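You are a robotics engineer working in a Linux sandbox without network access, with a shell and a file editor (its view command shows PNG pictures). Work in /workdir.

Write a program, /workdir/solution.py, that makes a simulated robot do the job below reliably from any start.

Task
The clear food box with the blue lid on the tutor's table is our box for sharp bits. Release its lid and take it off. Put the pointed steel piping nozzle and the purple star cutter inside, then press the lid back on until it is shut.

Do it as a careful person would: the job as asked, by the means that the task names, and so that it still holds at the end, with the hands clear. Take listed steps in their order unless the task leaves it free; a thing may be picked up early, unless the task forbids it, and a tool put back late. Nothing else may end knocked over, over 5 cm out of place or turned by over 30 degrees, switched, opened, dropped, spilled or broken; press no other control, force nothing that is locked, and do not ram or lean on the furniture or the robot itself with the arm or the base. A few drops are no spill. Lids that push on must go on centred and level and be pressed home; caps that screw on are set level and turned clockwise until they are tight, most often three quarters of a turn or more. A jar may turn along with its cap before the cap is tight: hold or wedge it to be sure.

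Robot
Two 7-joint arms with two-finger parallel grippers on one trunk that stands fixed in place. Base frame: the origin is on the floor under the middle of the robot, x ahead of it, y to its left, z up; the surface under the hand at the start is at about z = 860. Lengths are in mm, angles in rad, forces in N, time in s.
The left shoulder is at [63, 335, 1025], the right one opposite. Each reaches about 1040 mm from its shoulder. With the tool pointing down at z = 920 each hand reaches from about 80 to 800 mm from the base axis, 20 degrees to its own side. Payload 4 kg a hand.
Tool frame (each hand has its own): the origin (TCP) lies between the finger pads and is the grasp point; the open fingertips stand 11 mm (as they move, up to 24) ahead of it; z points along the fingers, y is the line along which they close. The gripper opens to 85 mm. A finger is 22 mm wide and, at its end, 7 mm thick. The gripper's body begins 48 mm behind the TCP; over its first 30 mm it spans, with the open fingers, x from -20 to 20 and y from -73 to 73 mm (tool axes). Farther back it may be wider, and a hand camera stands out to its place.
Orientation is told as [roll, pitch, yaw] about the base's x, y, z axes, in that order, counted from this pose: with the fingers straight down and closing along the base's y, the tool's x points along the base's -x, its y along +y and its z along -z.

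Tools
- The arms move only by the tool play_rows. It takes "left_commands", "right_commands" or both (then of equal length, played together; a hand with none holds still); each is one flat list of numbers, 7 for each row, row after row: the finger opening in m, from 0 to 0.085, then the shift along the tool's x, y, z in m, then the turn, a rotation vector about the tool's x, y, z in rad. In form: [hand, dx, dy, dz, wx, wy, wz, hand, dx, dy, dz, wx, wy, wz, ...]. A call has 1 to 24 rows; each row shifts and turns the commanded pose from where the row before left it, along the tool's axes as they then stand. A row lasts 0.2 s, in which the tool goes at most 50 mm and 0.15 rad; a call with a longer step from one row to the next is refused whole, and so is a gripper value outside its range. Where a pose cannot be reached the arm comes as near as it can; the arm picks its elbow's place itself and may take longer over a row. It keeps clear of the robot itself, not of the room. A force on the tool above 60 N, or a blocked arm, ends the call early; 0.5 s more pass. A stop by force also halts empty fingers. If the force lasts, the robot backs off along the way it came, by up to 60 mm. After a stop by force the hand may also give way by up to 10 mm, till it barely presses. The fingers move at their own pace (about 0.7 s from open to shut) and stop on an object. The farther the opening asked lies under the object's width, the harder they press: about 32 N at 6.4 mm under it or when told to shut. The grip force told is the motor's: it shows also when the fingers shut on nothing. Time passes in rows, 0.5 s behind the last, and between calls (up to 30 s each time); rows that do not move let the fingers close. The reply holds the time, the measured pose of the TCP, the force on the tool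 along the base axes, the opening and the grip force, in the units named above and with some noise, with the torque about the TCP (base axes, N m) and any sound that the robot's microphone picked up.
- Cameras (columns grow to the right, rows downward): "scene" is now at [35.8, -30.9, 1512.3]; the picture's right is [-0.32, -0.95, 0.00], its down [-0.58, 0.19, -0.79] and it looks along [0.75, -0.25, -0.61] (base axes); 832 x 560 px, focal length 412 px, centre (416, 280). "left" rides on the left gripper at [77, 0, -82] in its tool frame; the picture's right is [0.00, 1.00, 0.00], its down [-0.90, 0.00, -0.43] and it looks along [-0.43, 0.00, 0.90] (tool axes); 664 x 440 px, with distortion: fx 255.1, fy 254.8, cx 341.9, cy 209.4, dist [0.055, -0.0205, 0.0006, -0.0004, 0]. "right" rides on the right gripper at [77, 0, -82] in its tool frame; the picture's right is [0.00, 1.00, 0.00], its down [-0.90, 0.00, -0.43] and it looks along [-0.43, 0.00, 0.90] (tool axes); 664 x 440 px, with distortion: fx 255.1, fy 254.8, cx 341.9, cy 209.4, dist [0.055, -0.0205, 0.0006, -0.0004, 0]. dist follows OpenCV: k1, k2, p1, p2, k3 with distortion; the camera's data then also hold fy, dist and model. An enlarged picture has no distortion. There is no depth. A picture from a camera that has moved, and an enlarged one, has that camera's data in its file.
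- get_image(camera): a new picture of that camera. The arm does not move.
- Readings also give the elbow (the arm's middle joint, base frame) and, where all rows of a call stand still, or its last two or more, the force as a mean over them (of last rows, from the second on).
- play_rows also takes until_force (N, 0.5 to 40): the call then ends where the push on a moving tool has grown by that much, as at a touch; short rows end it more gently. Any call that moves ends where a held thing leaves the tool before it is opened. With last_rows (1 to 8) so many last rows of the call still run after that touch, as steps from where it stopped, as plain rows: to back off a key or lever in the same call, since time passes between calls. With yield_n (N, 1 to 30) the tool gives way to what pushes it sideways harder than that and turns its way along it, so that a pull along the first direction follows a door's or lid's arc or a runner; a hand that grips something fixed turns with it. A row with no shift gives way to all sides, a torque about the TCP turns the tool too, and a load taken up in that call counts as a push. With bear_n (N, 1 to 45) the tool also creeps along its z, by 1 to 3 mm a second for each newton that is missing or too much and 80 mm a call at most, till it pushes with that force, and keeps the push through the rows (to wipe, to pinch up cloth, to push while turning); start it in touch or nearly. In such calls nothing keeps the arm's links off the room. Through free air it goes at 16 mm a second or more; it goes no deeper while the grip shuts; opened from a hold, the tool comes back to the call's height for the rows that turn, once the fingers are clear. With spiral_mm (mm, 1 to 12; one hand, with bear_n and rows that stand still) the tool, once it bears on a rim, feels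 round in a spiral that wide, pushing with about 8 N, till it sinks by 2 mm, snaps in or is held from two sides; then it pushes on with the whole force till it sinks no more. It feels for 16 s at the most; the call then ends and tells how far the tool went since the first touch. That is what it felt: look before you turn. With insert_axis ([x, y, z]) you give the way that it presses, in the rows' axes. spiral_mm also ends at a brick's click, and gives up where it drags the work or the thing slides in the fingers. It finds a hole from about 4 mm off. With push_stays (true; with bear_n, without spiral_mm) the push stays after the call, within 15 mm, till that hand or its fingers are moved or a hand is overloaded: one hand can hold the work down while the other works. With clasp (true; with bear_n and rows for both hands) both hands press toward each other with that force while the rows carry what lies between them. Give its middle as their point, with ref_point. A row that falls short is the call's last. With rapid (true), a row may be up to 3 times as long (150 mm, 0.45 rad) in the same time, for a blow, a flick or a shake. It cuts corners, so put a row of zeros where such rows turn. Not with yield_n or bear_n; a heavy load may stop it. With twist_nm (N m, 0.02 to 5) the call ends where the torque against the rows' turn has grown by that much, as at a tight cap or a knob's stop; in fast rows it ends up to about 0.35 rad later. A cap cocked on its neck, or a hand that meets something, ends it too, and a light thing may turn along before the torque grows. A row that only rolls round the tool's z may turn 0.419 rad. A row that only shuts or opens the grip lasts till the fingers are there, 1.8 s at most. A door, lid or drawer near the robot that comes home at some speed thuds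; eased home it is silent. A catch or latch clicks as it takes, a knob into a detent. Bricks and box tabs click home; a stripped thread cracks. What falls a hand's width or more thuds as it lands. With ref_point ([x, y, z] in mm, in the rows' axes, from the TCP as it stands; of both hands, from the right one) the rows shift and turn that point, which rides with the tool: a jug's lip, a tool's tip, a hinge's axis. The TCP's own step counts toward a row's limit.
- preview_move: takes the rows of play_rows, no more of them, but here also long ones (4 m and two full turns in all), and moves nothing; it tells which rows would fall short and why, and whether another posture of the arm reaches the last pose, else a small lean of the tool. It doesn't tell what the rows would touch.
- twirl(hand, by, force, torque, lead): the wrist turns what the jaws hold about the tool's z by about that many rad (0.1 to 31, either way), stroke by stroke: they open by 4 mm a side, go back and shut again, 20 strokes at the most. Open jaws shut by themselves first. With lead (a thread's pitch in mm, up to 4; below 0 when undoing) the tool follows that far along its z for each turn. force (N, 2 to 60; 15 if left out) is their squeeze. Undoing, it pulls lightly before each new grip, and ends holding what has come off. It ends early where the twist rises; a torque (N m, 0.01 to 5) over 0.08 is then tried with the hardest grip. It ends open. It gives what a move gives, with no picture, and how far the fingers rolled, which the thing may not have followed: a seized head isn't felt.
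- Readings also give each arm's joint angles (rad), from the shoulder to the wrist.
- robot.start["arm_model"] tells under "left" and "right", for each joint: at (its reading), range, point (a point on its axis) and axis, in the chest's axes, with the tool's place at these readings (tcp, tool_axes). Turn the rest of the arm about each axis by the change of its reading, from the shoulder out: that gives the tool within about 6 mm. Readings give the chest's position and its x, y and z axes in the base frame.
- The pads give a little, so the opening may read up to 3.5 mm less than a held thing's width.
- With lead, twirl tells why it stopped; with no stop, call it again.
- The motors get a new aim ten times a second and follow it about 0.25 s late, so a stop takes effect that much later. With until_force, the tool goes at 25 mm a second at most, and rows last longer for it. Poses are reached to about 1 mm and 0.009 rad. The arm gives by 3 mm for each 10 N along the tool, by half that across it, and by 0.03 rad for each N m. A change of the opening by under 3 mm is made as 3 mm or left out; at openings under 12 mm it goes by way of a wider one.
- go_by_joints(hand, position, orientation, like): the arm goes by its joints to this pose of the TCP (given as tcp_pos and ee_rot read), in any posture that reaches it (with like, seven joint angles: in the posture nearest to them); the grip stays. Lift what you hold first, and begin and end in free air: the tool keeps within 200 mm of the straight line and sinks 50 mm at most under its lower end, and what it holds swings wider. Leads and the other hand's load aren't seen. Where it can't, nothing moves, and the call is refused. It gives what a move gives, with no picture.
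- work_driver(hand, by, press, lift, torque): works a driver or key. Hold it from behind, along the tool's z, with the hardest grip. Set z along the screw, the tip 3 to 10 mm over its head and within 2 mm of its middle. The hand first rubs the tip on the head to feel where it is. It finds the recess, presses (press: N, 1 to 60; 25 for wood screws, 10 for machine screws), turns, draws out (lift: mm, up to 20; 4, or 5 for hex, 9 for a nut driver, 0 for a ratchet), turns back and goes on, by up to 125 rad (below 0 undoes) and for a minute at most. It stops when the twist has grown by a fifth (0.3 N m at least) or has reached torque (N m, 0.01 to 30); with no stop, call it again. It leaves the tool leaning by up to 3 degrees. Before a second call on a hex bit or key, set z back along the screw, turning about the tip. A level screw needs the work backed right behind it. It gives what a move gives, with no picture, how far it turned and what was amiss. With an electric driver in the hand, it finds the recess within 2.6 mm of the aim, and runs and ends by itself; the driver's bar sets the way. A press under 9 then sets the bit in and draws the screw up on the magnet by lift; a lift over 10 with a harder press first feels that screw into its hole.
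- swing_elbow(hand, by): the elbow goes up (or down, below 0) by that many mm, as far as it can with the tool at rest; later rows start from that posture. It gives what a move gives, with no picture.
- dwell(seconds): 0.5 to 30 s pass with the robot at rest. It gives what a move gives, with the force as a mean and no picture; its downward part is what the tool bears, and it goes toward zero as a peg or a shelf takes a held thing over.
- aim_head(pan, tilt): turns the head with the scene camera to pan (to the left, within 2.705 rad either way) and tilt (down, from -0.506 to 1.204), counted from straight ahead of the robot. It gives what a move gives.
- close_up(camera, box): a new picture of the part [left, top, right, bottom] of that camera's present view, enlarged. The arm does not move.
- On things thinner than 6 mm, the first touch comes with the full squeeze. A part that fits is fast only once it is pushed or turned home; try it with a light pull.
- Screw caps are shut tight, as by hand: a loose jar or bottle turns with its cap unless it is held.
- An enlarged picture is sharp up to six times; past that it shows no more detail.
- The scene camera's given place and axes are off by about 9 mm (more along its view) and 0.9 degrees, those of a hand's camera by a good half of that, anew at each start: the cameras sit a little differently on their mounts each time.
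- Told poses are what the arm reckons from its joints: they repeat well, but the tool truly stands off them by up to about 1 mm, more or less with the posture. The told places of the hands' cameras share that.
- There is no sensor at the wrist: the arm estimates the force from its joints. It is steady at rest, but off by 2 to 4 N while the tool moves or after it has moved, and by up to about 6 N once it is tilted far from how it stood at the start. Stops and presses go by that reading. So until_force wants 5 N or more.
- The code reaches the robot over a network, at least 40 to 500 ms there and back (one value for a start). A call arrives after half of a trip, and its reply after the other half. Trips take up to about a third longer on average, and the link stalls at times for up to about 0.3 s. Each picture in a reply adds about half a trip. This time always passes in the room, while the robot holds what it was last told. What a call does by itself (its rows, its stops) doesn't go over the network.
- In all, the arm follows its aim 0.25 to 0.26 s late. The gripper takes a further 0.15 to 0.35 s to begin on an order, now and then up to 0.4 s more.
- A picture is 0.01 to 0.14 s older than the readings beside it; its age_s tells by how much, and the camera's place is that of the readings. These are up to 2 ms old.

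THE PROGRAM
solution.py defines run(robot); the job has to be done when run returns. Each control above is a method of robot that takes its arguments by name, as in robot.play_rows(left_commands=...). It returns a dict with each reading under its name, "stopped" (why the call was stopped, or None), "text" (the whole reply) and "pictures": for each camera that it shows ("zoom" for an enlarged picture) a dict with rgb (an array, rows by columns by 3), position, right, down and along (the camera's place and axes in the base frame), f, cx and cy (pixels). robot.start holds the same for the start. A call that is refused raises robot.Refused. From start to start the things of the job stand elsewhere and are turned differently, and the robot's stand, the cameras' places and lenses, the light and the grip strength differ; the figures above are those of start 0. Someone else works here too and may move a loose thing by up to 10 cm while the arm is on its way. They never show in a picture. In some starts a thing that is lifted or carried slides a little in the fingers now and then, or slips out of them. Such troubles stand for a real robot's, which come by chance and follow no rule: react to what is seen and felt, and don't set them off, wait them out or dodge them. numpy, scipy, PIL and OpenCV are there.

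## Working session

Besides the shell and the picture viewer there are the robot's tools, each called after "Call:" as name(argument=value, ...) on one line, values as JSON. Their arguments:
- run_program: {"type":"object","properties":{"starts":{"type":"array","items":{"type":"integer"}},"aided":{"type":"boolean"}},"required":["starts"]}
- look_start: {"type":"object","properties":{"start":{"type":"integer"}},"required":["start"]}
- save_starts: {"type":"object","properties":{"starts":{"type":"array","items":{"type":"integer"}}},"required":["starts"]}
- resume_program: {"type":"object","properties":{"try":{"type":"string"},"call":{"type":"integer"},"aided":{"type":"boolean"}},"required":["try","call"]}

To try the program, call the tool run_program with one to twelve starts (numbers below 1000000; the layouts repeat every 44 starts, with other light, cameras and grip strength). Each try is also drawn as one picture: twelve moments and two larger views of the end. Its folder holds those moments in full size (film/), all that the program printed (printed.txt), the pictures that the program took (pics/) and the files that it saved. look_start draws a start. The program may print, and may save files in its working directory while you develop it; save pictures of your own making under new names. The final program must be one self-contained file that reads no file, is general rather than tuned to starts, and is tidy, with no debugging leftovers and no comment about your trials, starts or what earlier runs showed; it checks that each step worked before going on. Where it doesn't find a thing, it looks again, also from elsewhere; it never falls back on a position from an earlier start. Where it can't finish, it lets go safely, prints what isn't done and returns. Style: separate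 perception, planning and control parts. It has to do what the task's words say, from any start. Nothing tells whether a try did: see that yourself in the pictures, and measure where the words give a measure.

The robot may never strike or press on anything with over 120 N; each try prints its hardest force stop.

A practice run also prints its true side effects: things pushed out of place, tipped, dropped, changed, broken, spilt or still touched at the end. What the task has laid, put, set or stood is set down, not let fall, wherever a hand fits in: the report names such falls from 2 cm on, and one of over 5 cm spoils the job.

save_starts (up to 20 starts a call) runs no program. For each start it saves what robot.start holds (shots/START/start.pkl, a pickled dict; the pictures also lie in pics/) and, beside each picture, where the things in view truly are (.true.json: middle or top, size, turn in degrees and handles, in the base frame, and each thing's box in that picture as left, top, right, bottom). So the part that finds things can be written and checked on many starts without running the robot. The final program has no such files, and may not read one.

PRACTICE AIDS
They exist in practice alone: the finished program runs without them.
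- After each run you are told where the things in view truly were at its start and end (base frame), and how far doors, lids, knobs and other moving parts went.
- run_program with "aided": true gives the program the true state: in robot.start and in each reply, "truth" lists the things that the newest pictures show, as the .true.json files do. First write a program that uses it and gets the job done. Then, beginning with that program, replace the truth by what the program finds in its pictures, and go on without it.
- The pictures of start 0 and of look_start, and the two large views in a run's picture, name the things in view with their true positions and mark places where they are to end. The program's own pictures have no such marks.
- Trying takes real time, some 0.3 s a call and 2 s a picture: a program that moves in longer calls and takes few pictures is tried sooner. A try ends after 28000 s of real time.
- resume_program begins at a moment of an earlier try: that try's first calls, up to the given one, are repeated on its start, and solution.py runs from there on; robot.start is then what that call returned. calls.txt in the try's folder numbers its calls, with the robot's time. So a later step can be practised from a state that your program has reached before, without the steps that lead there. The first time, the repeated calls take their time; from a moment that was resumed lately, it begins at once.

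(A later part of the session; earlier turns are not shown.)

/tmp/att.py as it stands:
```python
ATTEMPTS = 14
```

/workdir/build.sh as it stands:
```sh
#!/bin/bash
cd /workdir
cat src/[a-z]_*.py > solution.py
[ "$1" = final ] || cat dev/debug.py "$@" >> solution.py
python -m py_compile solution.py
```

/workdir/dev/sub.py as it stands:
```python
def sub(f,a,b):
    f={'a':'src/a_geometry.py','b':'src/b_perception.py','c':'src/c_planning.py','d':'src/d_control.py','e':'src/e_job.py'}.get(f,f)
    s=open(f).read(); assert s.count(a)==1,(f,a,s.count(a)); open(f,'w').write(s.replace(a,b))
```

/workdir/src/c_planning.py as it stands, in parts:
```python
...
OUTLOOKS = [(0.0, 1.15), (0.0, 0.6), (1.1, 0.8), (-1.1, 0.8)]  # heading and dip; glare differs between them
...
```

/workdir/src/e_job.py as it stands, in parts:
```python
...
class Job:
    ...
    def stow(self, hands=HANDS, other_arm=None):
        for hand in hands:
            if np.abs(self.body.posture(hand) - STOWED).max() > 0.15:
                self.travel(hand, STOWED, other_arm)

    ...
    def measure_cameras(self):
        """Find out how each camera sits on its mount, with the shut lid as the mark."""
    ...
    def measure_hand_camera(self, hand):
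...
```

```bash
cd /workdir; sed -n 330,580p src/c_planning.py; cat dev/debug.py; ls runs/036_start30
```

```text
            stops = [now, *option, goal]
            path = np.vstack([np.linspace(a, b, 20) for a, b in zip(stops, stops[1:])])
            room = np.minimum(clearances(things, *swept(arm.forward(path)[0][:, None], hand_balls(opening))),
                              clearances(things, arm.links(path), 55)).min(0)
            if room.min() > min(30, 0.85 * room[0], 0.85 * room[-1], room[0] - 1, room[-1] - 1):
                return stops[1:]
            rooms.append((room.min(), stops[1:]))
        room, stops = max(rooms, key=lambda entry: entry[0])
        return stops if room > 5 else None

    def views(self, scene, target, stances, hands=HANDS, outlook=OUTLOOKS[0]):
        """Poses that point a hand at a target, one for each stance: a distance and a roll."""
        wanted = aim(*outlook)[:3, 2]
        routes, costs = [], []
        for heading, dip in itertools.product(np.radians(np.arange(-180, 180, 15)), (0.6, 0.8, 1.0, 1.15, 1.3)):
            tool = shift(*target) @ aim(heading, dip)
            routes.append([tool @ shift(z=-distance) @ turn(z=roll) for distance, roll in stances])
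            costs.append(3 * np.sum((tool[:3, 2] - wanted) ** 2))
        routes = np.array(routes)
        legs = [Leg(WIDE_OPEN, steps=4)] * len(stances)
        routes, things = np.concatenate([routes, routes[:, -1:]], 1), obstacles(scene)
        for name, (T, parts, berth) in things.items():
            things[name] = T, parts, berth + 20
        return best_of(self.choose(hand, routes, costs + self.crowding(hand, routes, legs, things), legs, things)
                       for hand in hands)

    def hold(self, scene, hand):
        """The route on which a hand takes the box low down at one end. spot: where the box then is."""
        routes, costs, boxes = [], [], []
        for end, askew, dip in itertools.product((0, np.pi), np.arange(-4, 5) * 0.05, (0.45, 0.52)):
            fingertips = scene.box @ turn(z=end) @ shift(x=-48) @ turn(z=askew)
            tool = fingertips @ shift(z=16) @ aim(0, dip) @ shift(z=-fingertip_ahead(77))
            routes.append([raised(tool @ shift(z=-85), 35), tool @ shift(z=-65), tool])
            costs.append(6 * abs(askew) + 3 * (dip - 0.45))
            boxes.append(fingertips @ shift(x=48) @ turn(z=-end))
        legs = [Leg(WIDE_OPEN), Leg(WIDE_OPEN, ('box', 'lid', 'table'), 4)]
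        plan = self.choose(hand, np.array(routes), np.array(costs), legs, obstacles(scene))
        return plan and replace(plan, spot=boxes[plan.choice])

    def pinch(self, scene, hand, other_arm):
        """The route on which a hand takes the shut lid by its edge and lifts it."""
        seats = scene.lid @ np.array([turn(), turn(), turn(z=np.pi), turn(z=np.pi)])
        grips = np.array([pinch_pose(roll) for roll in (-np.pi / 2, np.pi / 2)] * 2)
        tools = seats @ grips
        routes = np.array([[tool @ shift(z=-80), tool @ shift(z=-45), tool, *(unhooking(seat) @ grip)]
                           for tool, seat, grip in zip(tools, raised(seats, 2), grips)])
        legs = [Leg(60), Leg(40, ('box', 'lid'), 3)] + [Leg(21, ('box', 'lid'), 1)] * 3
        plan = self.choose(hand, routes, np.zeros(len(grips)), legs, obstacles(scene, other_arm))
        return plan and replace(plan, grip=grips[plan.choice])

    def arm_balls(self, hand, posture):
        """A coarse body of one arm, for the other one to keep clear of."""
        arm = self.arms[hand]
        tool = arm.forward(posture[None])[0][0]
        body = np.array([[0, y, z, 22] for y in (-52, 52) for z in (-5, -35, -65)]
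                        + [[0, 0, -80, 42], [80, 0, -100, 28], [50, -25, -156, 35], [50, 25, -156, 35]]
                        + [[0, 0, -z, 48] for z in (130, 190, 250)], float)
        body[:, :3] = apply(tool, body[:, :3])
        return np.vstack([body, np.pad(arm.links(posture), ((0, 0), (0, 1)), constant_values=55)])

    def opening(self, scene):
        """The plans of the hand that holds the box and of the one that lifts the lid, or None."""
        pairs = []
        for holder, lifter in (HANDS, HANDS[::-1]):
            hold = self.hold(scene, holder)
            if hold:
                held = replace(scene, box=hold.spot, lid=raised(hold.spot, LID_SHUT_Z))
                pinch = self.pinch(held, lifter, self.arm_balls(holder, hold.postures[-1]))
                if pinch:
                    pairs.append((hold, pinch))
        return min(pairs, key=lambda pair: pair[0].cost + pair[1].cost, default=None)

    def transfer(self, scene, name, spots, spot_costs, to_box=False, hands=HANDS, held=None):
        """The route that takes a thing and sets it on one of the spots.

        Its poses: look, close by, grip, lifted, over the spot, set down, drawn back. With held (the
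        tool's pose in the thing's frame) the hand has the thing already and starts where it is.
        """
        grips, thing = grips_for(name, scene), getattr(scene, name)
        if held is not None:
            way = grips.ways[np.abs(grips.ways[:, 2, :3, :3] - held[:3, :3]).sum((1, 2)).argmin()]
            ways = np.array([[held, held, held, way[3] @ inverse(way[2]) @ held]])
            grips = replace(grips, ways=ways, costs=np.zeros(1), turns=np.eye(4)[None])
        things = obstacles(replace(scene, **{name: None}))
        if name == 'lid':
            things = {other: entry for other, entry in things.items()
                      if not (lid_covers(scene, other) or other in SHARP_BITS and over_box(scene, entry[0]))}
        from_box = ('box',) if name == 'lid' and over_box(scene, thing, 60) else ()
        onto_box = ('box',) if name == 'lid' and to_box else ()
        in_box = to_box and name != 'lid'
        pick_legs = [Leg(grips.opening, from_box, 2), Leg(grips.opening, ('table', *from_box), 3),
                     Leg(grips.width, ('table', *from_box), 2, True)]
        if held is not None:
            pick_legs = [Leg(grips.width, tuple(set(things) - {'trunk'}), 1)] * 3
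        place_legs = [Leg(grips.release, ('table', *onto_box), 3, True, in_box),
                      Leg(grips.release, ('table', *onto_box), 1, False, in_box)]
        legs = pick_legs + [Leg(grips.width, (), 8, True)] + place_legs

        body, in_tool = body_balls(name, scene), np.linalg.inv(grips.ways[:, 2])
        underside = apply(thing, body[:, :3])[:, 2].min() - body[:, 2].min()
        picks = (thing @ grips.turns)[:, None, None] @ grips.ways[:, :3]
        lifted = raised(picks[:, :, 2:], TABLE_Z + CARRY_Z - underside)
        picks = np.concatenate([picks, lifted], 2)
        places = spots[:, None, None] @ grips.ways[:, [2, 2, 3]]
        places[:, :, 0, 2, 3] += TABLE_Z + CARRY_Z - spots[:, None, 2, 3]
        if onto_box:
            places[:, :, 0] = hooking(spots)[0][:, None] @ grips.ways[:, 2]
        turning = np.arccos(np.clip((thing @ grips.turns)[:, :3, 0] @ spots[:, :3, 0].T, -1, 1))

        def part_costs(hand, parts, part_legs):
            load = body, np.tile(in_tool, (len(parts), 1, 1))
            flat = parts.reshape(-1, *parts.shape[2:])
            return self.crowding(hand, flat, part_legs, things, load).reshape(parts.shape[:2])

        plans = []
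        for hand in hands:
            pick_costs = part_costs(hand, picks, pick_legs) + grips.costs
            if not np.isfinite(pick_costs).any():
                continue
            place_costs = part_costs(hand, places[:, :, 1:], [replace(place_legs[0], steps=1, loaded=not in_box)])
            costs = (pick_costs[:, None] + place_costs + spot_costs[:, None]
                     + np.where(turning < 2.8, 0.2 * turning, np.inf)[..., None])
            side, spot, way = np.unravel_index(np.argsort(costs, axis=None)[:600], costs.shape)
            routes = np.concatenate([picks[side, way], places[spot, way]], 1)
            plan = self.choose(hand, routes, costs[side, spot, way], legs, things,
                               (body, in_tool[way]), held is not None)
            if plan:
                plans.append(replace(plan, grip=grips.ways[way[plan.choice], 2], spot=spots[spot[plan.choice]]))
        return best_of(plans)

    def into_box(self, scene, name, hands=HANDS, held=None):
        """The route into the box; where the hand does not fit down to the floor, as deep as it does."""
        spots, costs = spots_in_box(scene, name)
        for short in (0, 7, 14, 21):
            plan = self.transfer(scene, name, raised(spots, short), costs, True, hands, held)
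            if plan:
                return plan
        return None

    def press(self, scene):
        """The route on which shut fingers come down on the middle of the lid."""
        routes, costs = [], []
        for heading, tilt in itertools.product(np.radians(np.arange(-180, 180, 20)), (0, 0.15, 0.3, 0.45, 0.6)):
            tool = shift(*scene.lid[:3, 3]) @ shift(z=LID_DISH_Z) @ aim(heading, np.pi / 2 - tilt)
            tool = tool @ shift(z=-fingertip_ahead(0))
            routes.append([raised(tool @ shift(z=-85), 20), raised(tool, 20), raised(tool, -5)])
            costs.append(4 * (tilt - 0.15) ** 2)
        routes, legs, things = np.array(routes), [Leg(0), Leg(0, ('box', 'lid'))], obstacles(scene)
        return best_of(self.choose(hand, routes, costs + self.crowding(hand, routes, legs, things), legs, things)
                       for hand in HANDS)


def best_of(plans):
    return min(filter(None, plans), key=lambda plan: plan.cost, default=None)


def over_box(scene, T, margin=0.0):
    """Whether a thing's origin lies within the box's opening, seen from above."""
    return rounded_distance(apply(inverse(scene.box), T[:3, 3]), 75, 39, 20) < margin


def other_hand(hand):
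    return HANDS[1 - HANDS.index(hand)]


def lid_is_parked(scene):
    return scene.lid[2, 3] < TABLE_Z + LID_PARKED_Z + 20 and tilt_of(scene.lid) < 0.14


def lid_covers(scene, name):
    """Whether the lid has come to lie on the table where a sharp bit was last seen."""
    if name not in SHARP_BITS or getattr(scene, name) is None or over_box(scene, scene.lid):
        return False
    return rounded_distance(apply(inverse(scene.lid), getattr(scene, name)[:3, 3]), 85, 49, 29) < 10


def lid_is_seated(lid):
    """Whether the lid's skirt is down over the rim all round."""
    return tilt_of(lid) < 0.06 and abs(lid[2, 3] - TABLE_Z - LID_SHUT_Z) < 7


def lid_jaws_shift(tool):
    """The shift that keeps the lower finger in its place when the jaws open from the lid's edge."""
    return shift(y=np.sign(tool[2, 1]) * (LID_JAWS - 21) / 2)


def hinged(seat, stages):
    """Poses of the lid near a seat. Each stage: its gripped edge's y and z from there, and its tilt."""
    return np.array([seat @ shift(y=y - 46, z=z) @ turn(x=tilt) @ shift(y=46) for y, z, tilt in stages])


def unhooking(lid):
    """The lid's way off the box: far edge up, drawn back until the finger clears the rim, lifted."""
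    seat = upright(*apply(lid, np.array([0, -46, 0])), yaw_of(lid)) @ shift(y=46)
    return hinged(seat, [(1.5, 3, 0.27), (-8, 3, 0.27), (-8, 31, 0.27)])


def hooking(seat):
    """The lid's way onto the box: over it, near edge down, pushed snug, half down, level, seated.

    The lid has next to no play. It keeps pushing the box a little, which centres the box under it.
    """
    return hinged(seat, [(-8, 31, 0.27), (-8, 1.5, 0.27), (2, 1.5, 0.27), (3, 2, 0.14), (8, 2.5, 0),
                         (8.5, 0, -0.02)])


def under_skirt(lid, tool):
    """The pose in which the open jaws' lower finger lies under the skirt, as low as a table lets it."""
    place = np.sign(apply(inverse(lid), tool[:3, 3])[1]) * (LID_HALF_WIDTH + 3.5)
    return pose(apply(lid, np.array([0, place, 20.5])), tool[:3, :3])


def spots_in_box(scene, name):
    """The nozzle goes to an end, which leaves the middle to the star and the wider grip on it."""
    if name == 'lid':
        rows = [(0, 0, LID_RESTING_Z, yaw, 0) for yaw in (0, np.pi)]
    elif name == 'star':
        rows = [(x, y, BOX_FLOOR_Z, side * np.pi / 2 + askew, 0) for x in (-24, -16, -12, -7, 0, 7, 12, 16, 24)
                for y in (-5, 0, 5) for side in (-1, 1) for askew in (-0.12, 0, 0.12)]
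    else:
        rows = [(end * x, y, BOX_FLOOR_Z, quarter * np.pi / 2 + askew, abs(50 - x) / 8) for end in (-1, 1)
                for x in (30, 36, 41, 46, 50) for y in (-14, 0, 14) for quarter in range(4)
                for askew in (-0.35, 0, 0.35)]
    return np.array([scene.box @ upright(*row[:4]) for row in rows]), np.array([row[4] for row in rows], float)


def spots_on_table(scene, name, near=None, keep_free=None):
    """Free places for a thing; the nearer, and the more room they leave around others, the better."""
    thing = getattr(scene, name)
    reach, z = (75, LID_PARKED_Z) if name == 'lid' else (28, 0.0)
    yaws = yaw_of(thing) + np.arange(-3, 4) * 0.35 if name == 'lid' else np.radians(np.arange(0, 360, 45))
    places = apply(scene.table, plane_grid(TABLE_HALF - reach - 30, 35.0).reshape(-1, 3))
    others = obstacles(replace(scene, **{name: None}))
    rooms = {other: clearances([others[other]], places[:, None] + 10 * UP, reach)[0]
             for other in others if other not in ('table', 'walls')}
    costs = np.linalg.norm(places - (thing if near is None else near)[:3, 3], axis=1) / 200
    for other, room in rooms.items():
        wanted = {'star': 70, 'nozzle': 70, 'box': 45 if name == 'lid' else 80, 'cake': 60}.get(other, 15)
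        costs += np.where(room < 5, np.inf, 4 * np.maximum(1 - room / wanted, 0))
    if keep_free is not None:
        low = keep_free[keep_free[:, 2] < TABLE_Z + 70, :2]
        costs[np.linalg.norm(places[:, None, :2] - low, axis=-1).min(1) < reach + 25] = np.inf
    best = np.argsort(costs)[:min(np.isfinite(costs).sum(), 400 // len(yaws))]
    spots = [upright(*place[:2], TABLE_Z + z, yaw) for place in places[best] for yaw in yaws]
    return np.array(spots), np.repeat(costs[best], len(yaws))


# ---- development only
import builtins, time, traceback, sys
np.set_printoptions(suppress=True, precision=1, linewidth=200)
_log = open('log.txt', 'w')
_clock = [0.0]
def log(*a): builtins.print('%6.1f' % _clock[0], *a, file=_log, flush=True)
def print(*a):
    log('PRINT', *a); builtins.print(str(a[0])[:150])
def fmt(T):
    if T is None: return 'None'
    return '(%.1f %.1f %.1f y%.1f t%.1f)' % (*T[:3, 3], np.degrees(yaw_of(T)), np.degrees(tilt_of(T)))
_truth = {}
_NAMES = {'food box': 'box', 'used piping nozzle': 'nozzle', 'star cookie cutter': 'star', 'lid': 'lid'}
_ncall = [0]
_call = Body.call
def call(self, control, **kw):
    reply = _call(self, control, **kw); _clock[0] = reply.get('clock', _clock[0]); _ncall[0] += 1
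    T = reply.get('truth')
    if T:
        for t in (T.get('things', T) if isinstance(T, dict) else T):
            if t['name'] in _NAMES: _truth[_NAMES[t['name']]] = (t['centre'], t.get('yaw'), t.get('tilt'), round(_clock[0]))
    h = kw.get('hand') or next((x for x in HANDS if x + '_commands' in kw), None)
    extra = [l for l in reply['text'].split('\n') if not l.startswith(('left_', 'right_', 'chest', 'head ', 'clock', 'stopped')) and 'allow a turn' not in l and l.strip()]
    if h:
        log('   #%d' % _ncall[0], control[:4], h[0], len(kw.get(h + '_commands', [])) // 7, {k: v for k, v in kw.items() if k in ('until_force', 'bear_n')} or '', reply[h + '_tcp_pos'], reply[h + '_ee_rot'], 'F', reply[h + '_contact_force'], 'M', reply[h + '_moment'], 'gap', reply[h + '_finger_gap'], ('STOP ' + reply['stopped'][:90]) if reply['stopped'] else '', [e[:120] for e in extra] or '')
    return reply
Body.call = call
def wrap(cls, name, show=None):
    f = getattr(cls, name)
    def g(self, *a, **k):
        if show is None: log('>>', name, *[x for x in a if isinstance(x, str)], '#%d' % _ncall[0])
        r = f(self, *a, **k)
        if show: show(self, r, *a, **k)
        return r
    setattr(cls, name, g)
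for _n in 'hook_lid seat_lid open_box make_room take_lid park_lid lay_lid_down put_lid_on press_lid set_aside put_in let_go search survey set_down'.split(): wrap(Job, _n)
wrap(Job, 'locate', lambda s, r, name, view: log(' = ', name, view.camera, r and fmt(getattr(s.scene, name)), 'TIPPED' if name in s.scene.tipped else '', 'truth', _truth.get(name)))
wrap(Job, 'lid_in_hand', lambda s, r, hand, grip: log(' =  in hand', step_of(grip @ inverse(r)) * [1, 1, 1, 57.3, 57.3, 57.3], fmt(s.body.tool(hand) @ inverse(r)), _truth.get('lid')))
wrap(Job, 'begin', lambda s, r, *a, **k: log(' -  plan', r.hand, 'cost %.1f' % r.cost, fmt(r.spot), r.postures[0].round(2).tolist(), s.body.posture(r.hand).round(2).tolist()))
_solve = solve_mount
def solve_mount(*a):
    r = _solve(*a); log(' =  mount', step_of(r[0]) * [1, 1, 1, 1000, 1000, 1000], fmt(r[1]), 'misfit %.2f' % r[2], [round(float(s.support), 2) for s in a[0]], _truth.get('lid')); return r
_fit = fit_outline
_spot_box = spot_box
def spot_box(*a):
    r = _spot_box(*a); _supports.append(round(float(r[1]), 2)); return r
def fit_outline(view, image, shape, *a, **k):
    r = _fit(view, image, shape, *a, **k); _supports.append(round(float(r.support), 2)); return r
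_supports = []
for _n in ('lid', 'box', 'star'):
    def _show(s, r, *a, _n=_n, **k):
        log('      fit', _n, _supports[-3:]); _supports.clear()
    wrap(Eyes, _n, _show)
_meet = meeting_point
def meeting_point(rays):
    r = _meet(rays); log('      icing', r[0], '%.1f' % r[1]); return r
import pickle, copy
_meta = []
_vinit = View.__init__
def _vi(self, camera, picture, *a):
    _vinit(self, camera, picture, *a); self.key = int(np.asarray(picture['rgb']).astype(np.int64).sum())
    if _meta and _open[0]: _meta[-1]['zoom_keys'].append(self.key)
View.__init__ = _vi
_open = [False]
def _record(kind, eyes, view, **kw):
    sc = eyes.scene
    _meta.append(dict(kind=kind, key=view.key, zoom_keys=[], camera=view.camera, told=view.told, f=view.f, mount=eyes.mounts[view.camera], scene=dict(vars(sc)), truth=copy.deepcopy(_truth), t=_clock[0], **kw))
    pickle.dump(_meta, open('meta.pkl', 'wb'))
for _n in ('lid', 'box', 'star', 'icing'):
    def _mk(_n, f):
        def g(self, view, *a):
            _record(_n, self, view, args=a); _open[0] = True
            try: return f(self, view, *a)
            finally:
                _open[0] = False; pickle.dump(_meta, open('meta.pkl', 'wb'))
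        return g
    setattr(Eyes, _n, _mk(_n, getattr(Eyes, _n)))
_run = run
def run(robot):
    t = time.process_time()
    try: _run(robot)
    except BaseException:
        log(traceback.format_exc()); raise
    log('END cpu %.0f calls %d' % (time.process_time() - t, _ncall[0]))
calls.txt
film
film.png
log.txt
pics
printed.txt
solution.py
```

```bash
cd /workdir; ls -la runs/036_start30; cat runs/036_start30/printed.txt; cut -c1-200 runs/036_start30/log.txt | tail -20; tail -30 runs/036_start30/solution.py | head -40
```

```text
total 1708
drwxr-xr-x  4 agent agent    4096 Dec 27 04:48 .
drwxr-xr-x 86 agent agent    4096 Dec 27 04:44 ..
-rw-r--r--  1 agent agent    3554 Jan  1  1970 calls.txt
drwxr-xr-x  2 agent agent    4096 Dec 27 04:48 film
-rw-r--r--  1 agent agent 1631234 Jan  1  1970 film.png
-rw-r--r--  1 agent agent       0 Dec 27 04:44 log.txt
drwxr-xr-x  2 agent agent    4096 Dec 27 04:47 pics
-rw-r--r--  1 agent agent       0 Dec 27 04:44 printed.txt
-rw-r--r--  1 agent agent   93300 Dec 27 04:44 solution.py
def _vi(self, camera, picture, *a):
    _vinit(self, camera, picture, *a); self.key = int(np.asarray(picture['rgb']).astype(np.int64).sum())
    if _meta and _open[0]: _meta[-1]['zoom_keys'].append(self.key)
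View.__init__ = _vi
_open = [False]
def _record(kind, eyes, view, **kw):
    sc = eyes.scene
    _meta.append(dict(kind=kind, key=view.key, zoom_keys=[], camera=view.camera, told=view.told, f=view.f, mount=eyes.mounts[view.camera], scene=dict(vars(sc)), truth=copy.deepcopy(_truth), t=_clock[0], **kw))
    pickle.dump(_meta, open('meta.pkl', 'wb'))
for _n in ('lid', 'box', 'star', 'icing'):
    def _mk(_n, f):
        def g(self, view, *a):
            _record(_n, self, view, args=a); _open[0] = True
            try: return f(self, view, *a)
            finally:
                _open[0] = False; pickle.dump(_meta, open('meta.pkl', 'wb'))
        return g
    setattr(Eyes, _n, _mk(_n, getattr(Eyes, _n)))
_run = run
def run(robot):
    t = time.process_time()
    try: _run(robot)
    except BaseException:
        log(traceback.format_exc()); raise
    log('END cpu %.0f calls %d' % (time.process_time() - t, _ncall[0]))
def run(robot):
    body = Body(robot)
    body.call('get_image', camera='left')
    body.call('close_up', camera='left', box=[222,120,462,280]); 
    body.call('close_up', camera='left', box=[150,70,540,330]); 
```

```bash
cd /workdir; cat > /tmp/e1.py <<'EOF'
from sub import sub
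sub('e', """        for _ in range(ATTEMPTS):
            try:
                self.stow()
                if self.to_measure:
                    self.measure_cameras()
""", """        for attempt in range(ATTEMPTS):
            try:
                self.stow()
                if self.to_measure:
                    self.measure_cameras(OUTLOOKS[attempt % len(OUTLOOKS)])
""")
sub('e', "    def measure_cameras(self):", "    def measure_cameras(self, outlook):")
sub('e', "self.measure_hand_camera(self.to_measure[0])", "self.measure_hand_camera(self.to_measure[0], outlook)")
sub('e', "    def measure_hand_camera(self, hand):", "    def measure_hand_camera(self, hand, outlook):")
sub('e', "stances, [hand])", "stances, [hand], outlook)")
EOF
./py /tmp/e1.py; cat /tmp/att.py; ./build.sh /tmp/att.py
```

```text
ATTEMPTS = 14
```

Call:
run_program(starts=[30,33,34,35,36,37,38,39,40,41,42,43], aided=true)

```text
start 30: the program ran to its end; ended at 383 s after 213 calls; force stops 0; side effects: none; picture: runs/037_start30/film.png
truly, at the start (base frame, mm): food box middle [596.0, -20.0, 890.0], turned 90.0 degrees; used piping nozzle middle [403.0, 251.0, 881.0], turned 33.0 degrees; star cookie cutter middle [531.0, -420.0, 870.0], turned 87.0 degrees; right tutor socket switch middle [272.0, 77.0, 931.0], turned to -7.0 degrees (shut -7.0, open 7.0); left tutor socket switch middle [272.0, 33.0, 931.0], turned to -7.0 degrees (shut -7.0, open 7.0); lid middle [596.0, -20.0, 919.0], turned 90.0 degrees; plain cookie middle [376.0, -170.0, 864.0], turned 90.0 degrees; two-tier marbled cake middle [525.0, 435.0, 991.0], turned 90.0 degrees
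truly, at the end (base frame, mm): food box middle [608.0, -17.0, 890.0], turned 90.0 degrees; used piping nozzle middle [607.0, 33.0, 885.0], turned 25.0 degrees; star cookie cutter middle [608.0, -31.0, 874.0], turned 106.0 degrees; two-tier marbled cake middle [525.0, 435.0, 991.0], turned 90.0 degrees
truly, parts that move: right tutor socket switch turns from -7 (shut) to 7 (open) degrees: -7 at the start, -7 to -7 on the way, -7 at the end; left tutor socket switch turns from -7 (shut) to 7 (open) degrees: -7 at the start, -7 to -7 on the way, -7 at the end
Done: both sharp bits are in the shut box.

start 33: the program ran to its end; ended at 349 s after 203 calls; force stops 0; side effects: none; picture: runs/037_start33/film.png
truly, at the start (base frame, mm): food box middle [630.0, -222.0, 890.0], turned 90.0 degrees; used piping nozzle middle [498.0, -17.0, 881.0], turned -6.0 degrees; star cookie cutter middle [733.0, -474.0, 870.0], turned -177.0 degrees; right tutor socket switch middle [272.0, 27.0, 931.0], turned to -7.0 degrees (shut -7.0, open 7.0); left tutor socket switch middle [272.0, -17.0, 931.0], turned to -7.0 degrees (shut -7.0, open 7.0); lid middle [630.0, -222.0, 919.0], turned 90.0 degrees; two-tier marbled cake middle [525.0, 385.0, 991.0], turned 90.0 degrees; plain cookie middle [410.0, -372.0, 864.0], turned 90.0 degrees
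truly, at the end (base frame, mm): food box middle [635.0, -221.0, 890.0], turned 88.0 degrees; used piping nozzle middle [634.0, -170.0, 885.0], turned -10.0 degrees; star cookie cutter middle [633.0, -229.0, 874.0], turned -153.0 degrees; two-tier marbled cake middle [525.0, 385.0, 991.0], turned 90.0 degrees; plain cookie middle [410.0, -372.0, 864.0], turned 90.0 degrees
truly, parts that move: right tutor socket switch turns from -7 (shut) to 7 (open) degrees: -7 at the start, -7 to -7 on the way, -7 at the end; left tutor socket switch turns from -7 (shut) to 7 (open) degrees: -7 at the start, -7 to -7 on the way, -7 at the end
Done: both sharp bits are in the shut box.

start 34: the program ran to its end; ended at 711 s after 404 calls; force stops 0; side effects: pressed on tutor table with the arm or base; picture: runs/037_start34/film.png
truly, at the start (base frame, mm): food box middle [645.0, 30.0, 890.0], turned 90.0 degrees; used piping nozzle middle [446.0, 123.0, 881.0], turned 88.0 degrees; star cookie cutter middle [537.0, -281.0, 870.0], turned -45.0 degrees; right tutor socket switch middle [322.0, 127.0, 931.0], turned to -7.0 degrees (shut -7.0, open 7.0); left tutor socket switch middle [322.0, 83.0, 931.0], turned to -7.0 degrees (shut -7.0, open 7.0); plain cookie middle [425.0, -120.0, 864.0], turned 90.0 degrees; lid middle [645.0, 30.0, 919.0], turned 90.0 degrees; two-tier marbled cake middle [575.0, 485.0, 991.0], turned 90.0 degrees
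truly, at the end (base frame, mm): food box middle [647.0, 31.0, 890.0], turned 89.0 degrees; used piping nozzle middle [647.0, 83.0, 885.0], turned 97.0 degrees; star cookie cutter middle [644.0, 20.0, 874.0], turned -66.0 degrees; lid middle [662.0, 56.0, 928.0], turned 97.0 degrees; left tutor socket switch middle [322.0, 83.0, 931.0], turned to -7.0 degrees (shut -7.0, open 7.0); right tutor socket switch middle [322.0, 127.0, 931.0], turned to -7.0 degrees (shut -7.0, open 7.0); plain cookie middle [425.0, -120.0, 864.0], turned 90.0 degrees; two-tier marbled cake middle [575.0, 485.0, 991.0], turned 90.0 degrees
truly, parts that move: right tutor socket switch turns from -7 (shut) to 7 (open) degrees: -7 at the start, -7 to -7 on the way, -7 at the end; left tutor socket switch turns from -7 (shut) to 7 (open) degrees: -7 at the start, -7 to -7 on the way, -7 at the end
Trouble: there is no free route for the lid.
Trouble: no hand has a free route.
Trouble: no hand has a free route.
Trouble: no hand has a free route.
Trouble: no hand has a free route.
Trouble: no hand has a free route.
Trouble: no hand has a free route.
Trouble: no hand has a free route.
Trouble: no hand has a free route.
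Trouble: no hand has a free route.
Trouble: no hand has a free route.
Not done: the lid is not shut.

start 35: the program ran to its end; ended at 358 s after 202 calls; force stops 0; side effects: none; picture: runs/037_start35/film.png
truly, at the start (base frame, mm): food box middle [630.0, -267.0, 890.0], turned 90.0 degrees; used piping nozzle middle [467.0, -25.0, 881.0], turned 169.0 degrees; star cookie cutter middle [668.0, -420.0, 870.0], turned -178.0 degrees; right tutor socket switch middle [272.0, 27.0, 931.0], turned to -7.0 degrees (shut -7.0, open 7.0); plain cookie middle [410.0, -417.0, 864.0], turned 90.0 degrees; left tutor socket switch middle [272.0, -17.0, 931.0], turned to -7.0 degrees (shut -7.0, open 7.0); two-tier marbled cake middle [525.0, 385.0, 991.0], turned 90.0 degrees; lid middle [630.0, -267.0, 919.0], turned 90.0 degrees
truly, at the end (base frame, mm): food box middle [639.0, -270.0, 890.0], turned 91.0 degrees; used piping nozzle middle [639.0, -219.0, 885.0], turned -117.0 degrees; star cookie cutter middle [641.0, -285.0, 874.0], turned -141.0 degrees; two-tier marbled cake middle [525.0, 385.0, 991.0], turned 90.0 degrees; plain cookie middle [410.0, -417.0, 864.0], turned 90.0 degrees
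truly, parts that move: right tutor socket switch turns from -7 (shut) to 7 (open) degrees: -7 at the start, -7 to -7 on the way, -7 at the end; left tutor socket switch turns from -7 (shut) to 7 (open) degrees: -7 at the start, -7 to -7 on the way, -7 at the end
Done: both sharp bits are in the shut box.

start 36: the program ran to its end; ended at 191 s after 159 calls; force stops 0; side effects: none; picture: runs/037_start36/film.png
truly, at the start (base frame, mm): food box middle [762.0, 30.0, 890.0], turned 90.0 degrees; used piping nozzle middle [493.0, 332.0, 881.0], turned -79.0 degrees; star cookie cutter middle [594.0, -349.0, 870.0], turned -73.0 degrees; right tutor socket switch middle [272.0, 127.0, 931.0], turned to -7.0 degrees (shut -7.0, open 7.0); plain cookie middle [542.0, -120.0, 864.0], turned 90.0 degrees; left tutor socket switch middle [272.0, 83.0, 931.0], turned to -7.0 degrees (shut -7.0, open 7.0); lid middle [762.0, 30.0, 919.0], turned 90.0 degrees; two-tier marbled cake middle [525.0, 485.0, 991.0], turned 90.0 degrees
truly, at the end (base frame, mm): food box middle [763.0, 33.0, 890.0], turned 89.0 degrees; used piping nozzle middle [493.0, 332.0, 881.0], turned -79.0 degrees; star cookie cutter middle [594.0, -349.0, 870.0], turned -73.0 degrees; two-tier marbled cake middle [525.0, 485.0, 991.0], turned 90.0 degrees
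truly, parts that move: right tutor socket switch turns from -7 (shut) to 7 (open) degrees: -7 at the start, -7 to -7 on the way, -7 at the end; left tutor socket switch turns from -7 (shut) to 7 (open) degrees: -7 at the start, -7 to -7 on the way, -7 at the end
Trouble: no hand has a free route.
Trouble: no hand has a free route.
Trouble: no hand has a free route.
Trouble: no hand has a free route.
Trouble: no hand has a free route.
Trouble: no hand has a free route.
Trouble: no hand has a free route.
Trouble: no hand has a free route.
Trouble: no hand has a free route.
Trouble: no hand has a free route.
Trouble: no hand has a free route.
Trouble: no hand has a free route.
Trouble: no hand has a free route.
Not done: the nozzle is not in the box, the star is not in the box, the lid is not shut.

start 37: the program ran to its end; ended at 444 s after 215 calls; force stops 0; side effects: none; picture: runs/037_start37/film.png
truly, at the start (base frame, mm): food box middle [630.0, 26.0, 890.0], turned 90.0 degrees; used piping nozzle middle [778.0, 82.0, 881.0], turned -145.0 degrees; star cookie cutter middle [786.0, -131.0, 870.0], turned -47.0 degrees; right tutor socket switch middle [272.0, 77.0, 931.0], turned to -7.0 degrees (shut -7.0, open 7.0); left tutor socket switch middle [272.0, 33.0, 931.0], turned to -7.0 degrees (shut -7.0, open 7.0); lid middle [630.0, 26.0, 919.0], turned 90.0 degrees; two-tier marbled cake middle [525.0, 435.0, 991.0], turned 90.0 degrees; plain cookie middle [410.0, -124.0, 864.0], turned 90.0 degrees
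truly, at the end (base frame, mm): food box middle [637.0, 29.0, 890.0], turned 88.0 degrees; used piping nozzle middle [636.0, -21.0, 885.0], turned 126.0 degrees; star cookie cutter middle [637.0, 34.0, 874.0], turned -80.0 degrees; two-tier marbled cake middle [525.0, 435.0, 991.0], turned 90.0 degrees
truly, parts that move: right tutor socket switch turns from -7 (shut) to 7 (open) degrees: -7 at the start, -7 to -7 on the way, -7 at the end; left tutor socket switch turns from -7 (shut) to 7 (open) degrees: -7 at the start, -7 to -7 on the way, -7 at the end
Trouble: the left hand does not see the nozzle.
Done: both sharp bits are in the shut box.

start 38: the program ran to its end; ended at 386 s after 209 calls; force stops 0; side effects: none; picture: runs/037_start38/film.png
truly, at the start (base frame, mm): food box middle [663.0, -20.0, 890.0], turned 90.0 degrees; used piping nozzle middle [469.0, 159.0, 881.0], turned 126.0 degrees; star cookie cutter middle [667.0, -347.0, 870.0], turned 68.0 degrees; right tutor socket switch middle [272.0, 77.0, 931.0], turned to -7.0 degrees (shut -7.0, open 7.0); plain cookie middle [443.0, -170.0, 864.0], turned 90.0 degrees; left tutor socket switch middle [272.0, 33.0, 931.0], turned to -7.0 degrees (shut -7.0, open 7.0); lid middle [663.0, -20.0, 919.0], turned 90.0 degrees; two-tier marbled cake middle [525.0, 435.0, 991.0], turned 90.0 degrees
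truly, at the end (base frame, mm): food box middle [670.0, -18.0, 890.0], turned 89.0 degrees; used piping nozzle middle [670.0, 33.0, 885.0], turned 109.0 degrees; star cookie cutter middle [666.0, -21.0, 874.0], turned 72.0 degrees; two-tier marbled cake middle [525.0, 435.0, 991.0], turned 90.0 degrees
truly, parts that move: right tutor socket switch turns from -7 (shut) to 7 (open) degrees: -7 at the start, -7 to -7 on the way, -7 at the end; left tutor socket switch turns from -7 (shut) to 7 (open) degrees: -7 at the start, -7 to -7 on the way, -7 at the end
Done: both sharp bits are in the shut box.

start 39: the program ran to its end; ended at 414 s after 213 calls; force stops 0; side effects: none; picture: runs/037_start39/film.png
truly, at the start (base frame, mm): food box middle [630.0, -165.0, 890.0], turned 90.0 degrees; used piping nozzle middle [689.0, -51.0, 881.0], turned -5.0 degrees; star cookie cutter middle [464.0, -431.0, 870.0], turned -97.0 degrees; plain cookie middle [410.0, -315.0, 864.0], turned 90.0 degrees; right tutor socket switch middle [272.0, 27.0, 931.0], turned to -7.0 degrees (shut -7.0, open 7.0); left tutor socket switch middle [272.0, -17.0, 931.0], turned to -7.0 degrees (shut -7.0, open 7.0); lid middle [630.0, -165.0, 919.0], turned 90.0 degrees; two-tier marbled cake middle [525.0, 385.0, 991.0], turned 90.0 degrees
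truly, at the end (base frame, mm): food box middle [637.0, -164.0, 890.0], turned 88.0 degrees; used piping nozzle middle [637.0, -112.0, 885.0], turned 43.0 degrees; star cookie cutter middle [637.0, -183.0, 874.0], turned -109.0 degrees; two-tier marbled cake middle [525.0, 385.0, 991.0], turned 90.0 degrees; plain cookie middle [410.0, -315.0, 864.0], turned 90.0 degrees
truly, parts that move: right tutor socket switch turns from -7 (shut) to 7 (open) degrees: -7 at the start, -7 to -7 on the way, -7 at the end; left tutor socket switch turns from -7 (shut) to 7 (open) degrees: -7 at the start, -7 to -7 on the way, -7 at the end
Done: both sharp bits are in the shut box.

start 40: the program ran to its end; ended at 326 s after 198 calls; force stops 0; side effects: none; picture: runs/037_start40/film.png
truly, at the start (base frame, mm): food box middle [630.0, -80.0, 890.0], turned 90.0 degrees; used piping nozzle middle [474.0, 152.0, 881.0], turned -77.0 degrees; star cookie cutter middle [688.0, -291.0, 870.0], turned -109.0 degrees; right tutor socket switch middle [272.0, 77.0, 931.0], turned to -7.0 degrees (shut -7.0, open 7.0); left tutor socket switch middle [272.0, 33.0, 931.0], turned to -7.0 degrees (shut -7.0, open 7.0); plain cookie middle [410.0, -230.0, 864.0], turned 90.0 degrees; lid middle [630.0, -80.0, 919.0], turned 90.0 degrees; two-tier marbled cake middle [525.0, 435.0, 991.0], turned 90.0 degrees
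truly, at the end (base frame, mm): food box middle [639.0, -79.0, 890.0], turned 89.0 degrees; used piping nozzle middle [641.0, -27.0, 885.0], turned -88.0 degrees; star cookie cutter middle [640.0, -97.0, 874.0], turned -120.0 degrees; two-tier marbled cake middle [525.0, 435.0, 991.0], turned 90.0 degrees
truly, parts that move: right tutor socket switch turns from -7 (shut) to 7 (open) degrees: -7 at the start, -7 to -7 on the way, -7 at the end; left tutor socket switch turns from -7 (shut) to 7 (open) degrees: -7 at the start, -7 to -7 on the way, -7 at the end
Done: both sharp bits are in the shut box.

start 41: the program ran to its end; ended at 396 s after 226 calls; force stops 0; side effects: none; picture: runs/037_start41/film.png
truly, at the start (base frame, mm): food box middle [680.0, 88.0, 890.0], turned 90.0 degrees; used piping nozzle middle [590.0, 110.0, 881.0], turned 73.0 degrees; star cookie cutter middle [844.0, -110.0, 870.0], turned 69.0 degrees; right tutor socket switch middle [322.0, 127.0, 931.0], turned to -7.0 degrees (shut -7.0, open 7.0); left tutor socket switch middle [322.0, 83.0, 931.0], turned to -7.0 degrees (shut -7.0, open 7.0); plain cookie middle [460.0, -62.0, 864.0], turned 90.0 degrees; lid middle [680.0, 88.0, 919.0], turned 90.0 degrees
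truly, at the end (base frame, mm): food box middle [689.0, 91.0, 890.0], turned 89.0 degrees; used piping nozzle middle [689.0, 40.0, 885.0], turned 60.0 degrees; star cookie cutter middle [696.0, 100.0, 874.0], turned 65.0 degrees; two-tier marbled cake middle [575.0, 485.0, 991.0], turned 90.0 degrees
truly, parts that move: right tutor socket switch turns from -7 (shut) to 7 (open) degrees: -7 at the start, -7 to -7 on the way, -7 at the end; left tutor socket switch turns from -7 (shut) to 7 (open) degrees: -7 at the start, -7 to -7 on the way, -7 at the end
Done: both sharp bits are in the shut box.

start 42: the program ran to its end; ended at 451 s after 217 calls; force stops 0; side effects: none; picture: runs/037_start42/film.png
truly, at the start (base frame, mm): food box middle [717.0, -20.0, 890.0], turned 90.0 degrees; used piping nozzle middle [454.0, 154.0, 881.0], turned -158.0 degrees; star cookie cutter middle [601.0, -185.0, 870.0], turned -138.0 degrees; right tutor socket switch middle [272.0, 77.0, 931.0], turned to -7.0 degrees (shut -7.0, open 7.0); left tutor socket switch middle [272.0, 33.0, 931.0], turned to -7.0 degrees (shut -7.0, open 7.0); plain cookie middle [497.0, -170.0, 864.0], turned 90.0 degrees; lid middle [717.0, -20.0, 919.0], turned 90.0 degrees; two-tier marbled cake middle [525.0, 435.0, 991.0], turned 90.0 degrees
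truly, at the end (base frame, mm): food box middle [725.0, -15.0, 890.0], turned 89.0 degrees; used piping nozzle middle [724.0, -55.0, 885.0], turned -160.0 degrees; star cookie cutter middle [722.0, 4.0, 874.0], turned -129.0 degrees; two-tier marbled cake middle [525.0, 435.0, 991.0], turned 90.0 degrees
truly, parts that move: right tutor socket switch turns from -7 (shut) to 7 (open) degrees: -7 at the start, -7 to -7 on the way, -7 at the end; left tutor socket switch turns from -7 (shut) to 7 (open) degrees: -7 at the start, -7 to -7 on the way, -7 at the end
Trouble: the right hand does not see the nozzle.
Done: both sharp bits are in the shut box.

start 43: the program ran to its end; ended at 166 s after 121 calls; force stops 0; side effects: none; picture: runs/037_start43/film.png
truly, at the start (base frame, mm): food box middle [818.0, -70.0, 890.0], turned 90.0 degrees; used piping nozzle middle [790.0, 92.0, 881.0], turned 83.0 degrees; star cookie cutter middle [821.0, -268.0, 870.0], turned -132.0 degrees; left tutor socket switch middle [322.0, -17.0, 931.0], turned to -7.0 degrees (shut -7.0, open 7.0); right tutor socket switch middle [322.0, 27.0, 931.0], turned to -7.0 degrees (shut -7.0, open 7.0); plain cookie middle [598.0, -220.0, 864.0], turned 90.0 degrees; two-tier marbled cake middle [575.0, 385.0, 991.0], turned 90.0 degrees
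truly, at the end (base frame, mm): food box middle [820.0, -64.0, 890.0], turned 95.0 degrees; used piping nozzle middle [790.0, 92.0, 881.0], turned 83.0 degrees; star cookie cutter middle [821.0, -268.0, 870.0], turned -132.0 degrees; two-tier marbled cake middle [575.0, 385.0, 991.0], turned 90.0 degrees
truly, parts that move: left tutor socket switch turns from -7 (shut) to 7 (open) degrees: -7 at the start, -7 to -7 on the way, -7 at the end; right tutor socket switch turns from -7 (shut) to 7 (open) degrees: -7 at the start, -7 to -7 on the way, -7 at the end
Trouble: the left fingers shut to 0 mm instead of 21.
Trouble while letting go: the left hand lost what it held.
Trouble: the hands cannot get at the box.
Trouble: the hands cannot get at the box.
Trouble: the hands cannot get at the box.
Trouble: the hands cannot get at the box.
Trouble: the hands cannot get at the box.
Trouble: the hands cannot get at the box.
Trouble: the hands cannot get at the box.
Trouble: the hands cannot get at the box.
Trouble: the hands cannot get at the box.
Trouble: the hands cannot get at the box.
Trouble: the hands cannot get at the box.
Trouble: the hands cannot get at the box.
Trouble: the hands cannot get at the box.
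Not done: the nozzle is not in the box, the star is not in the box.
```

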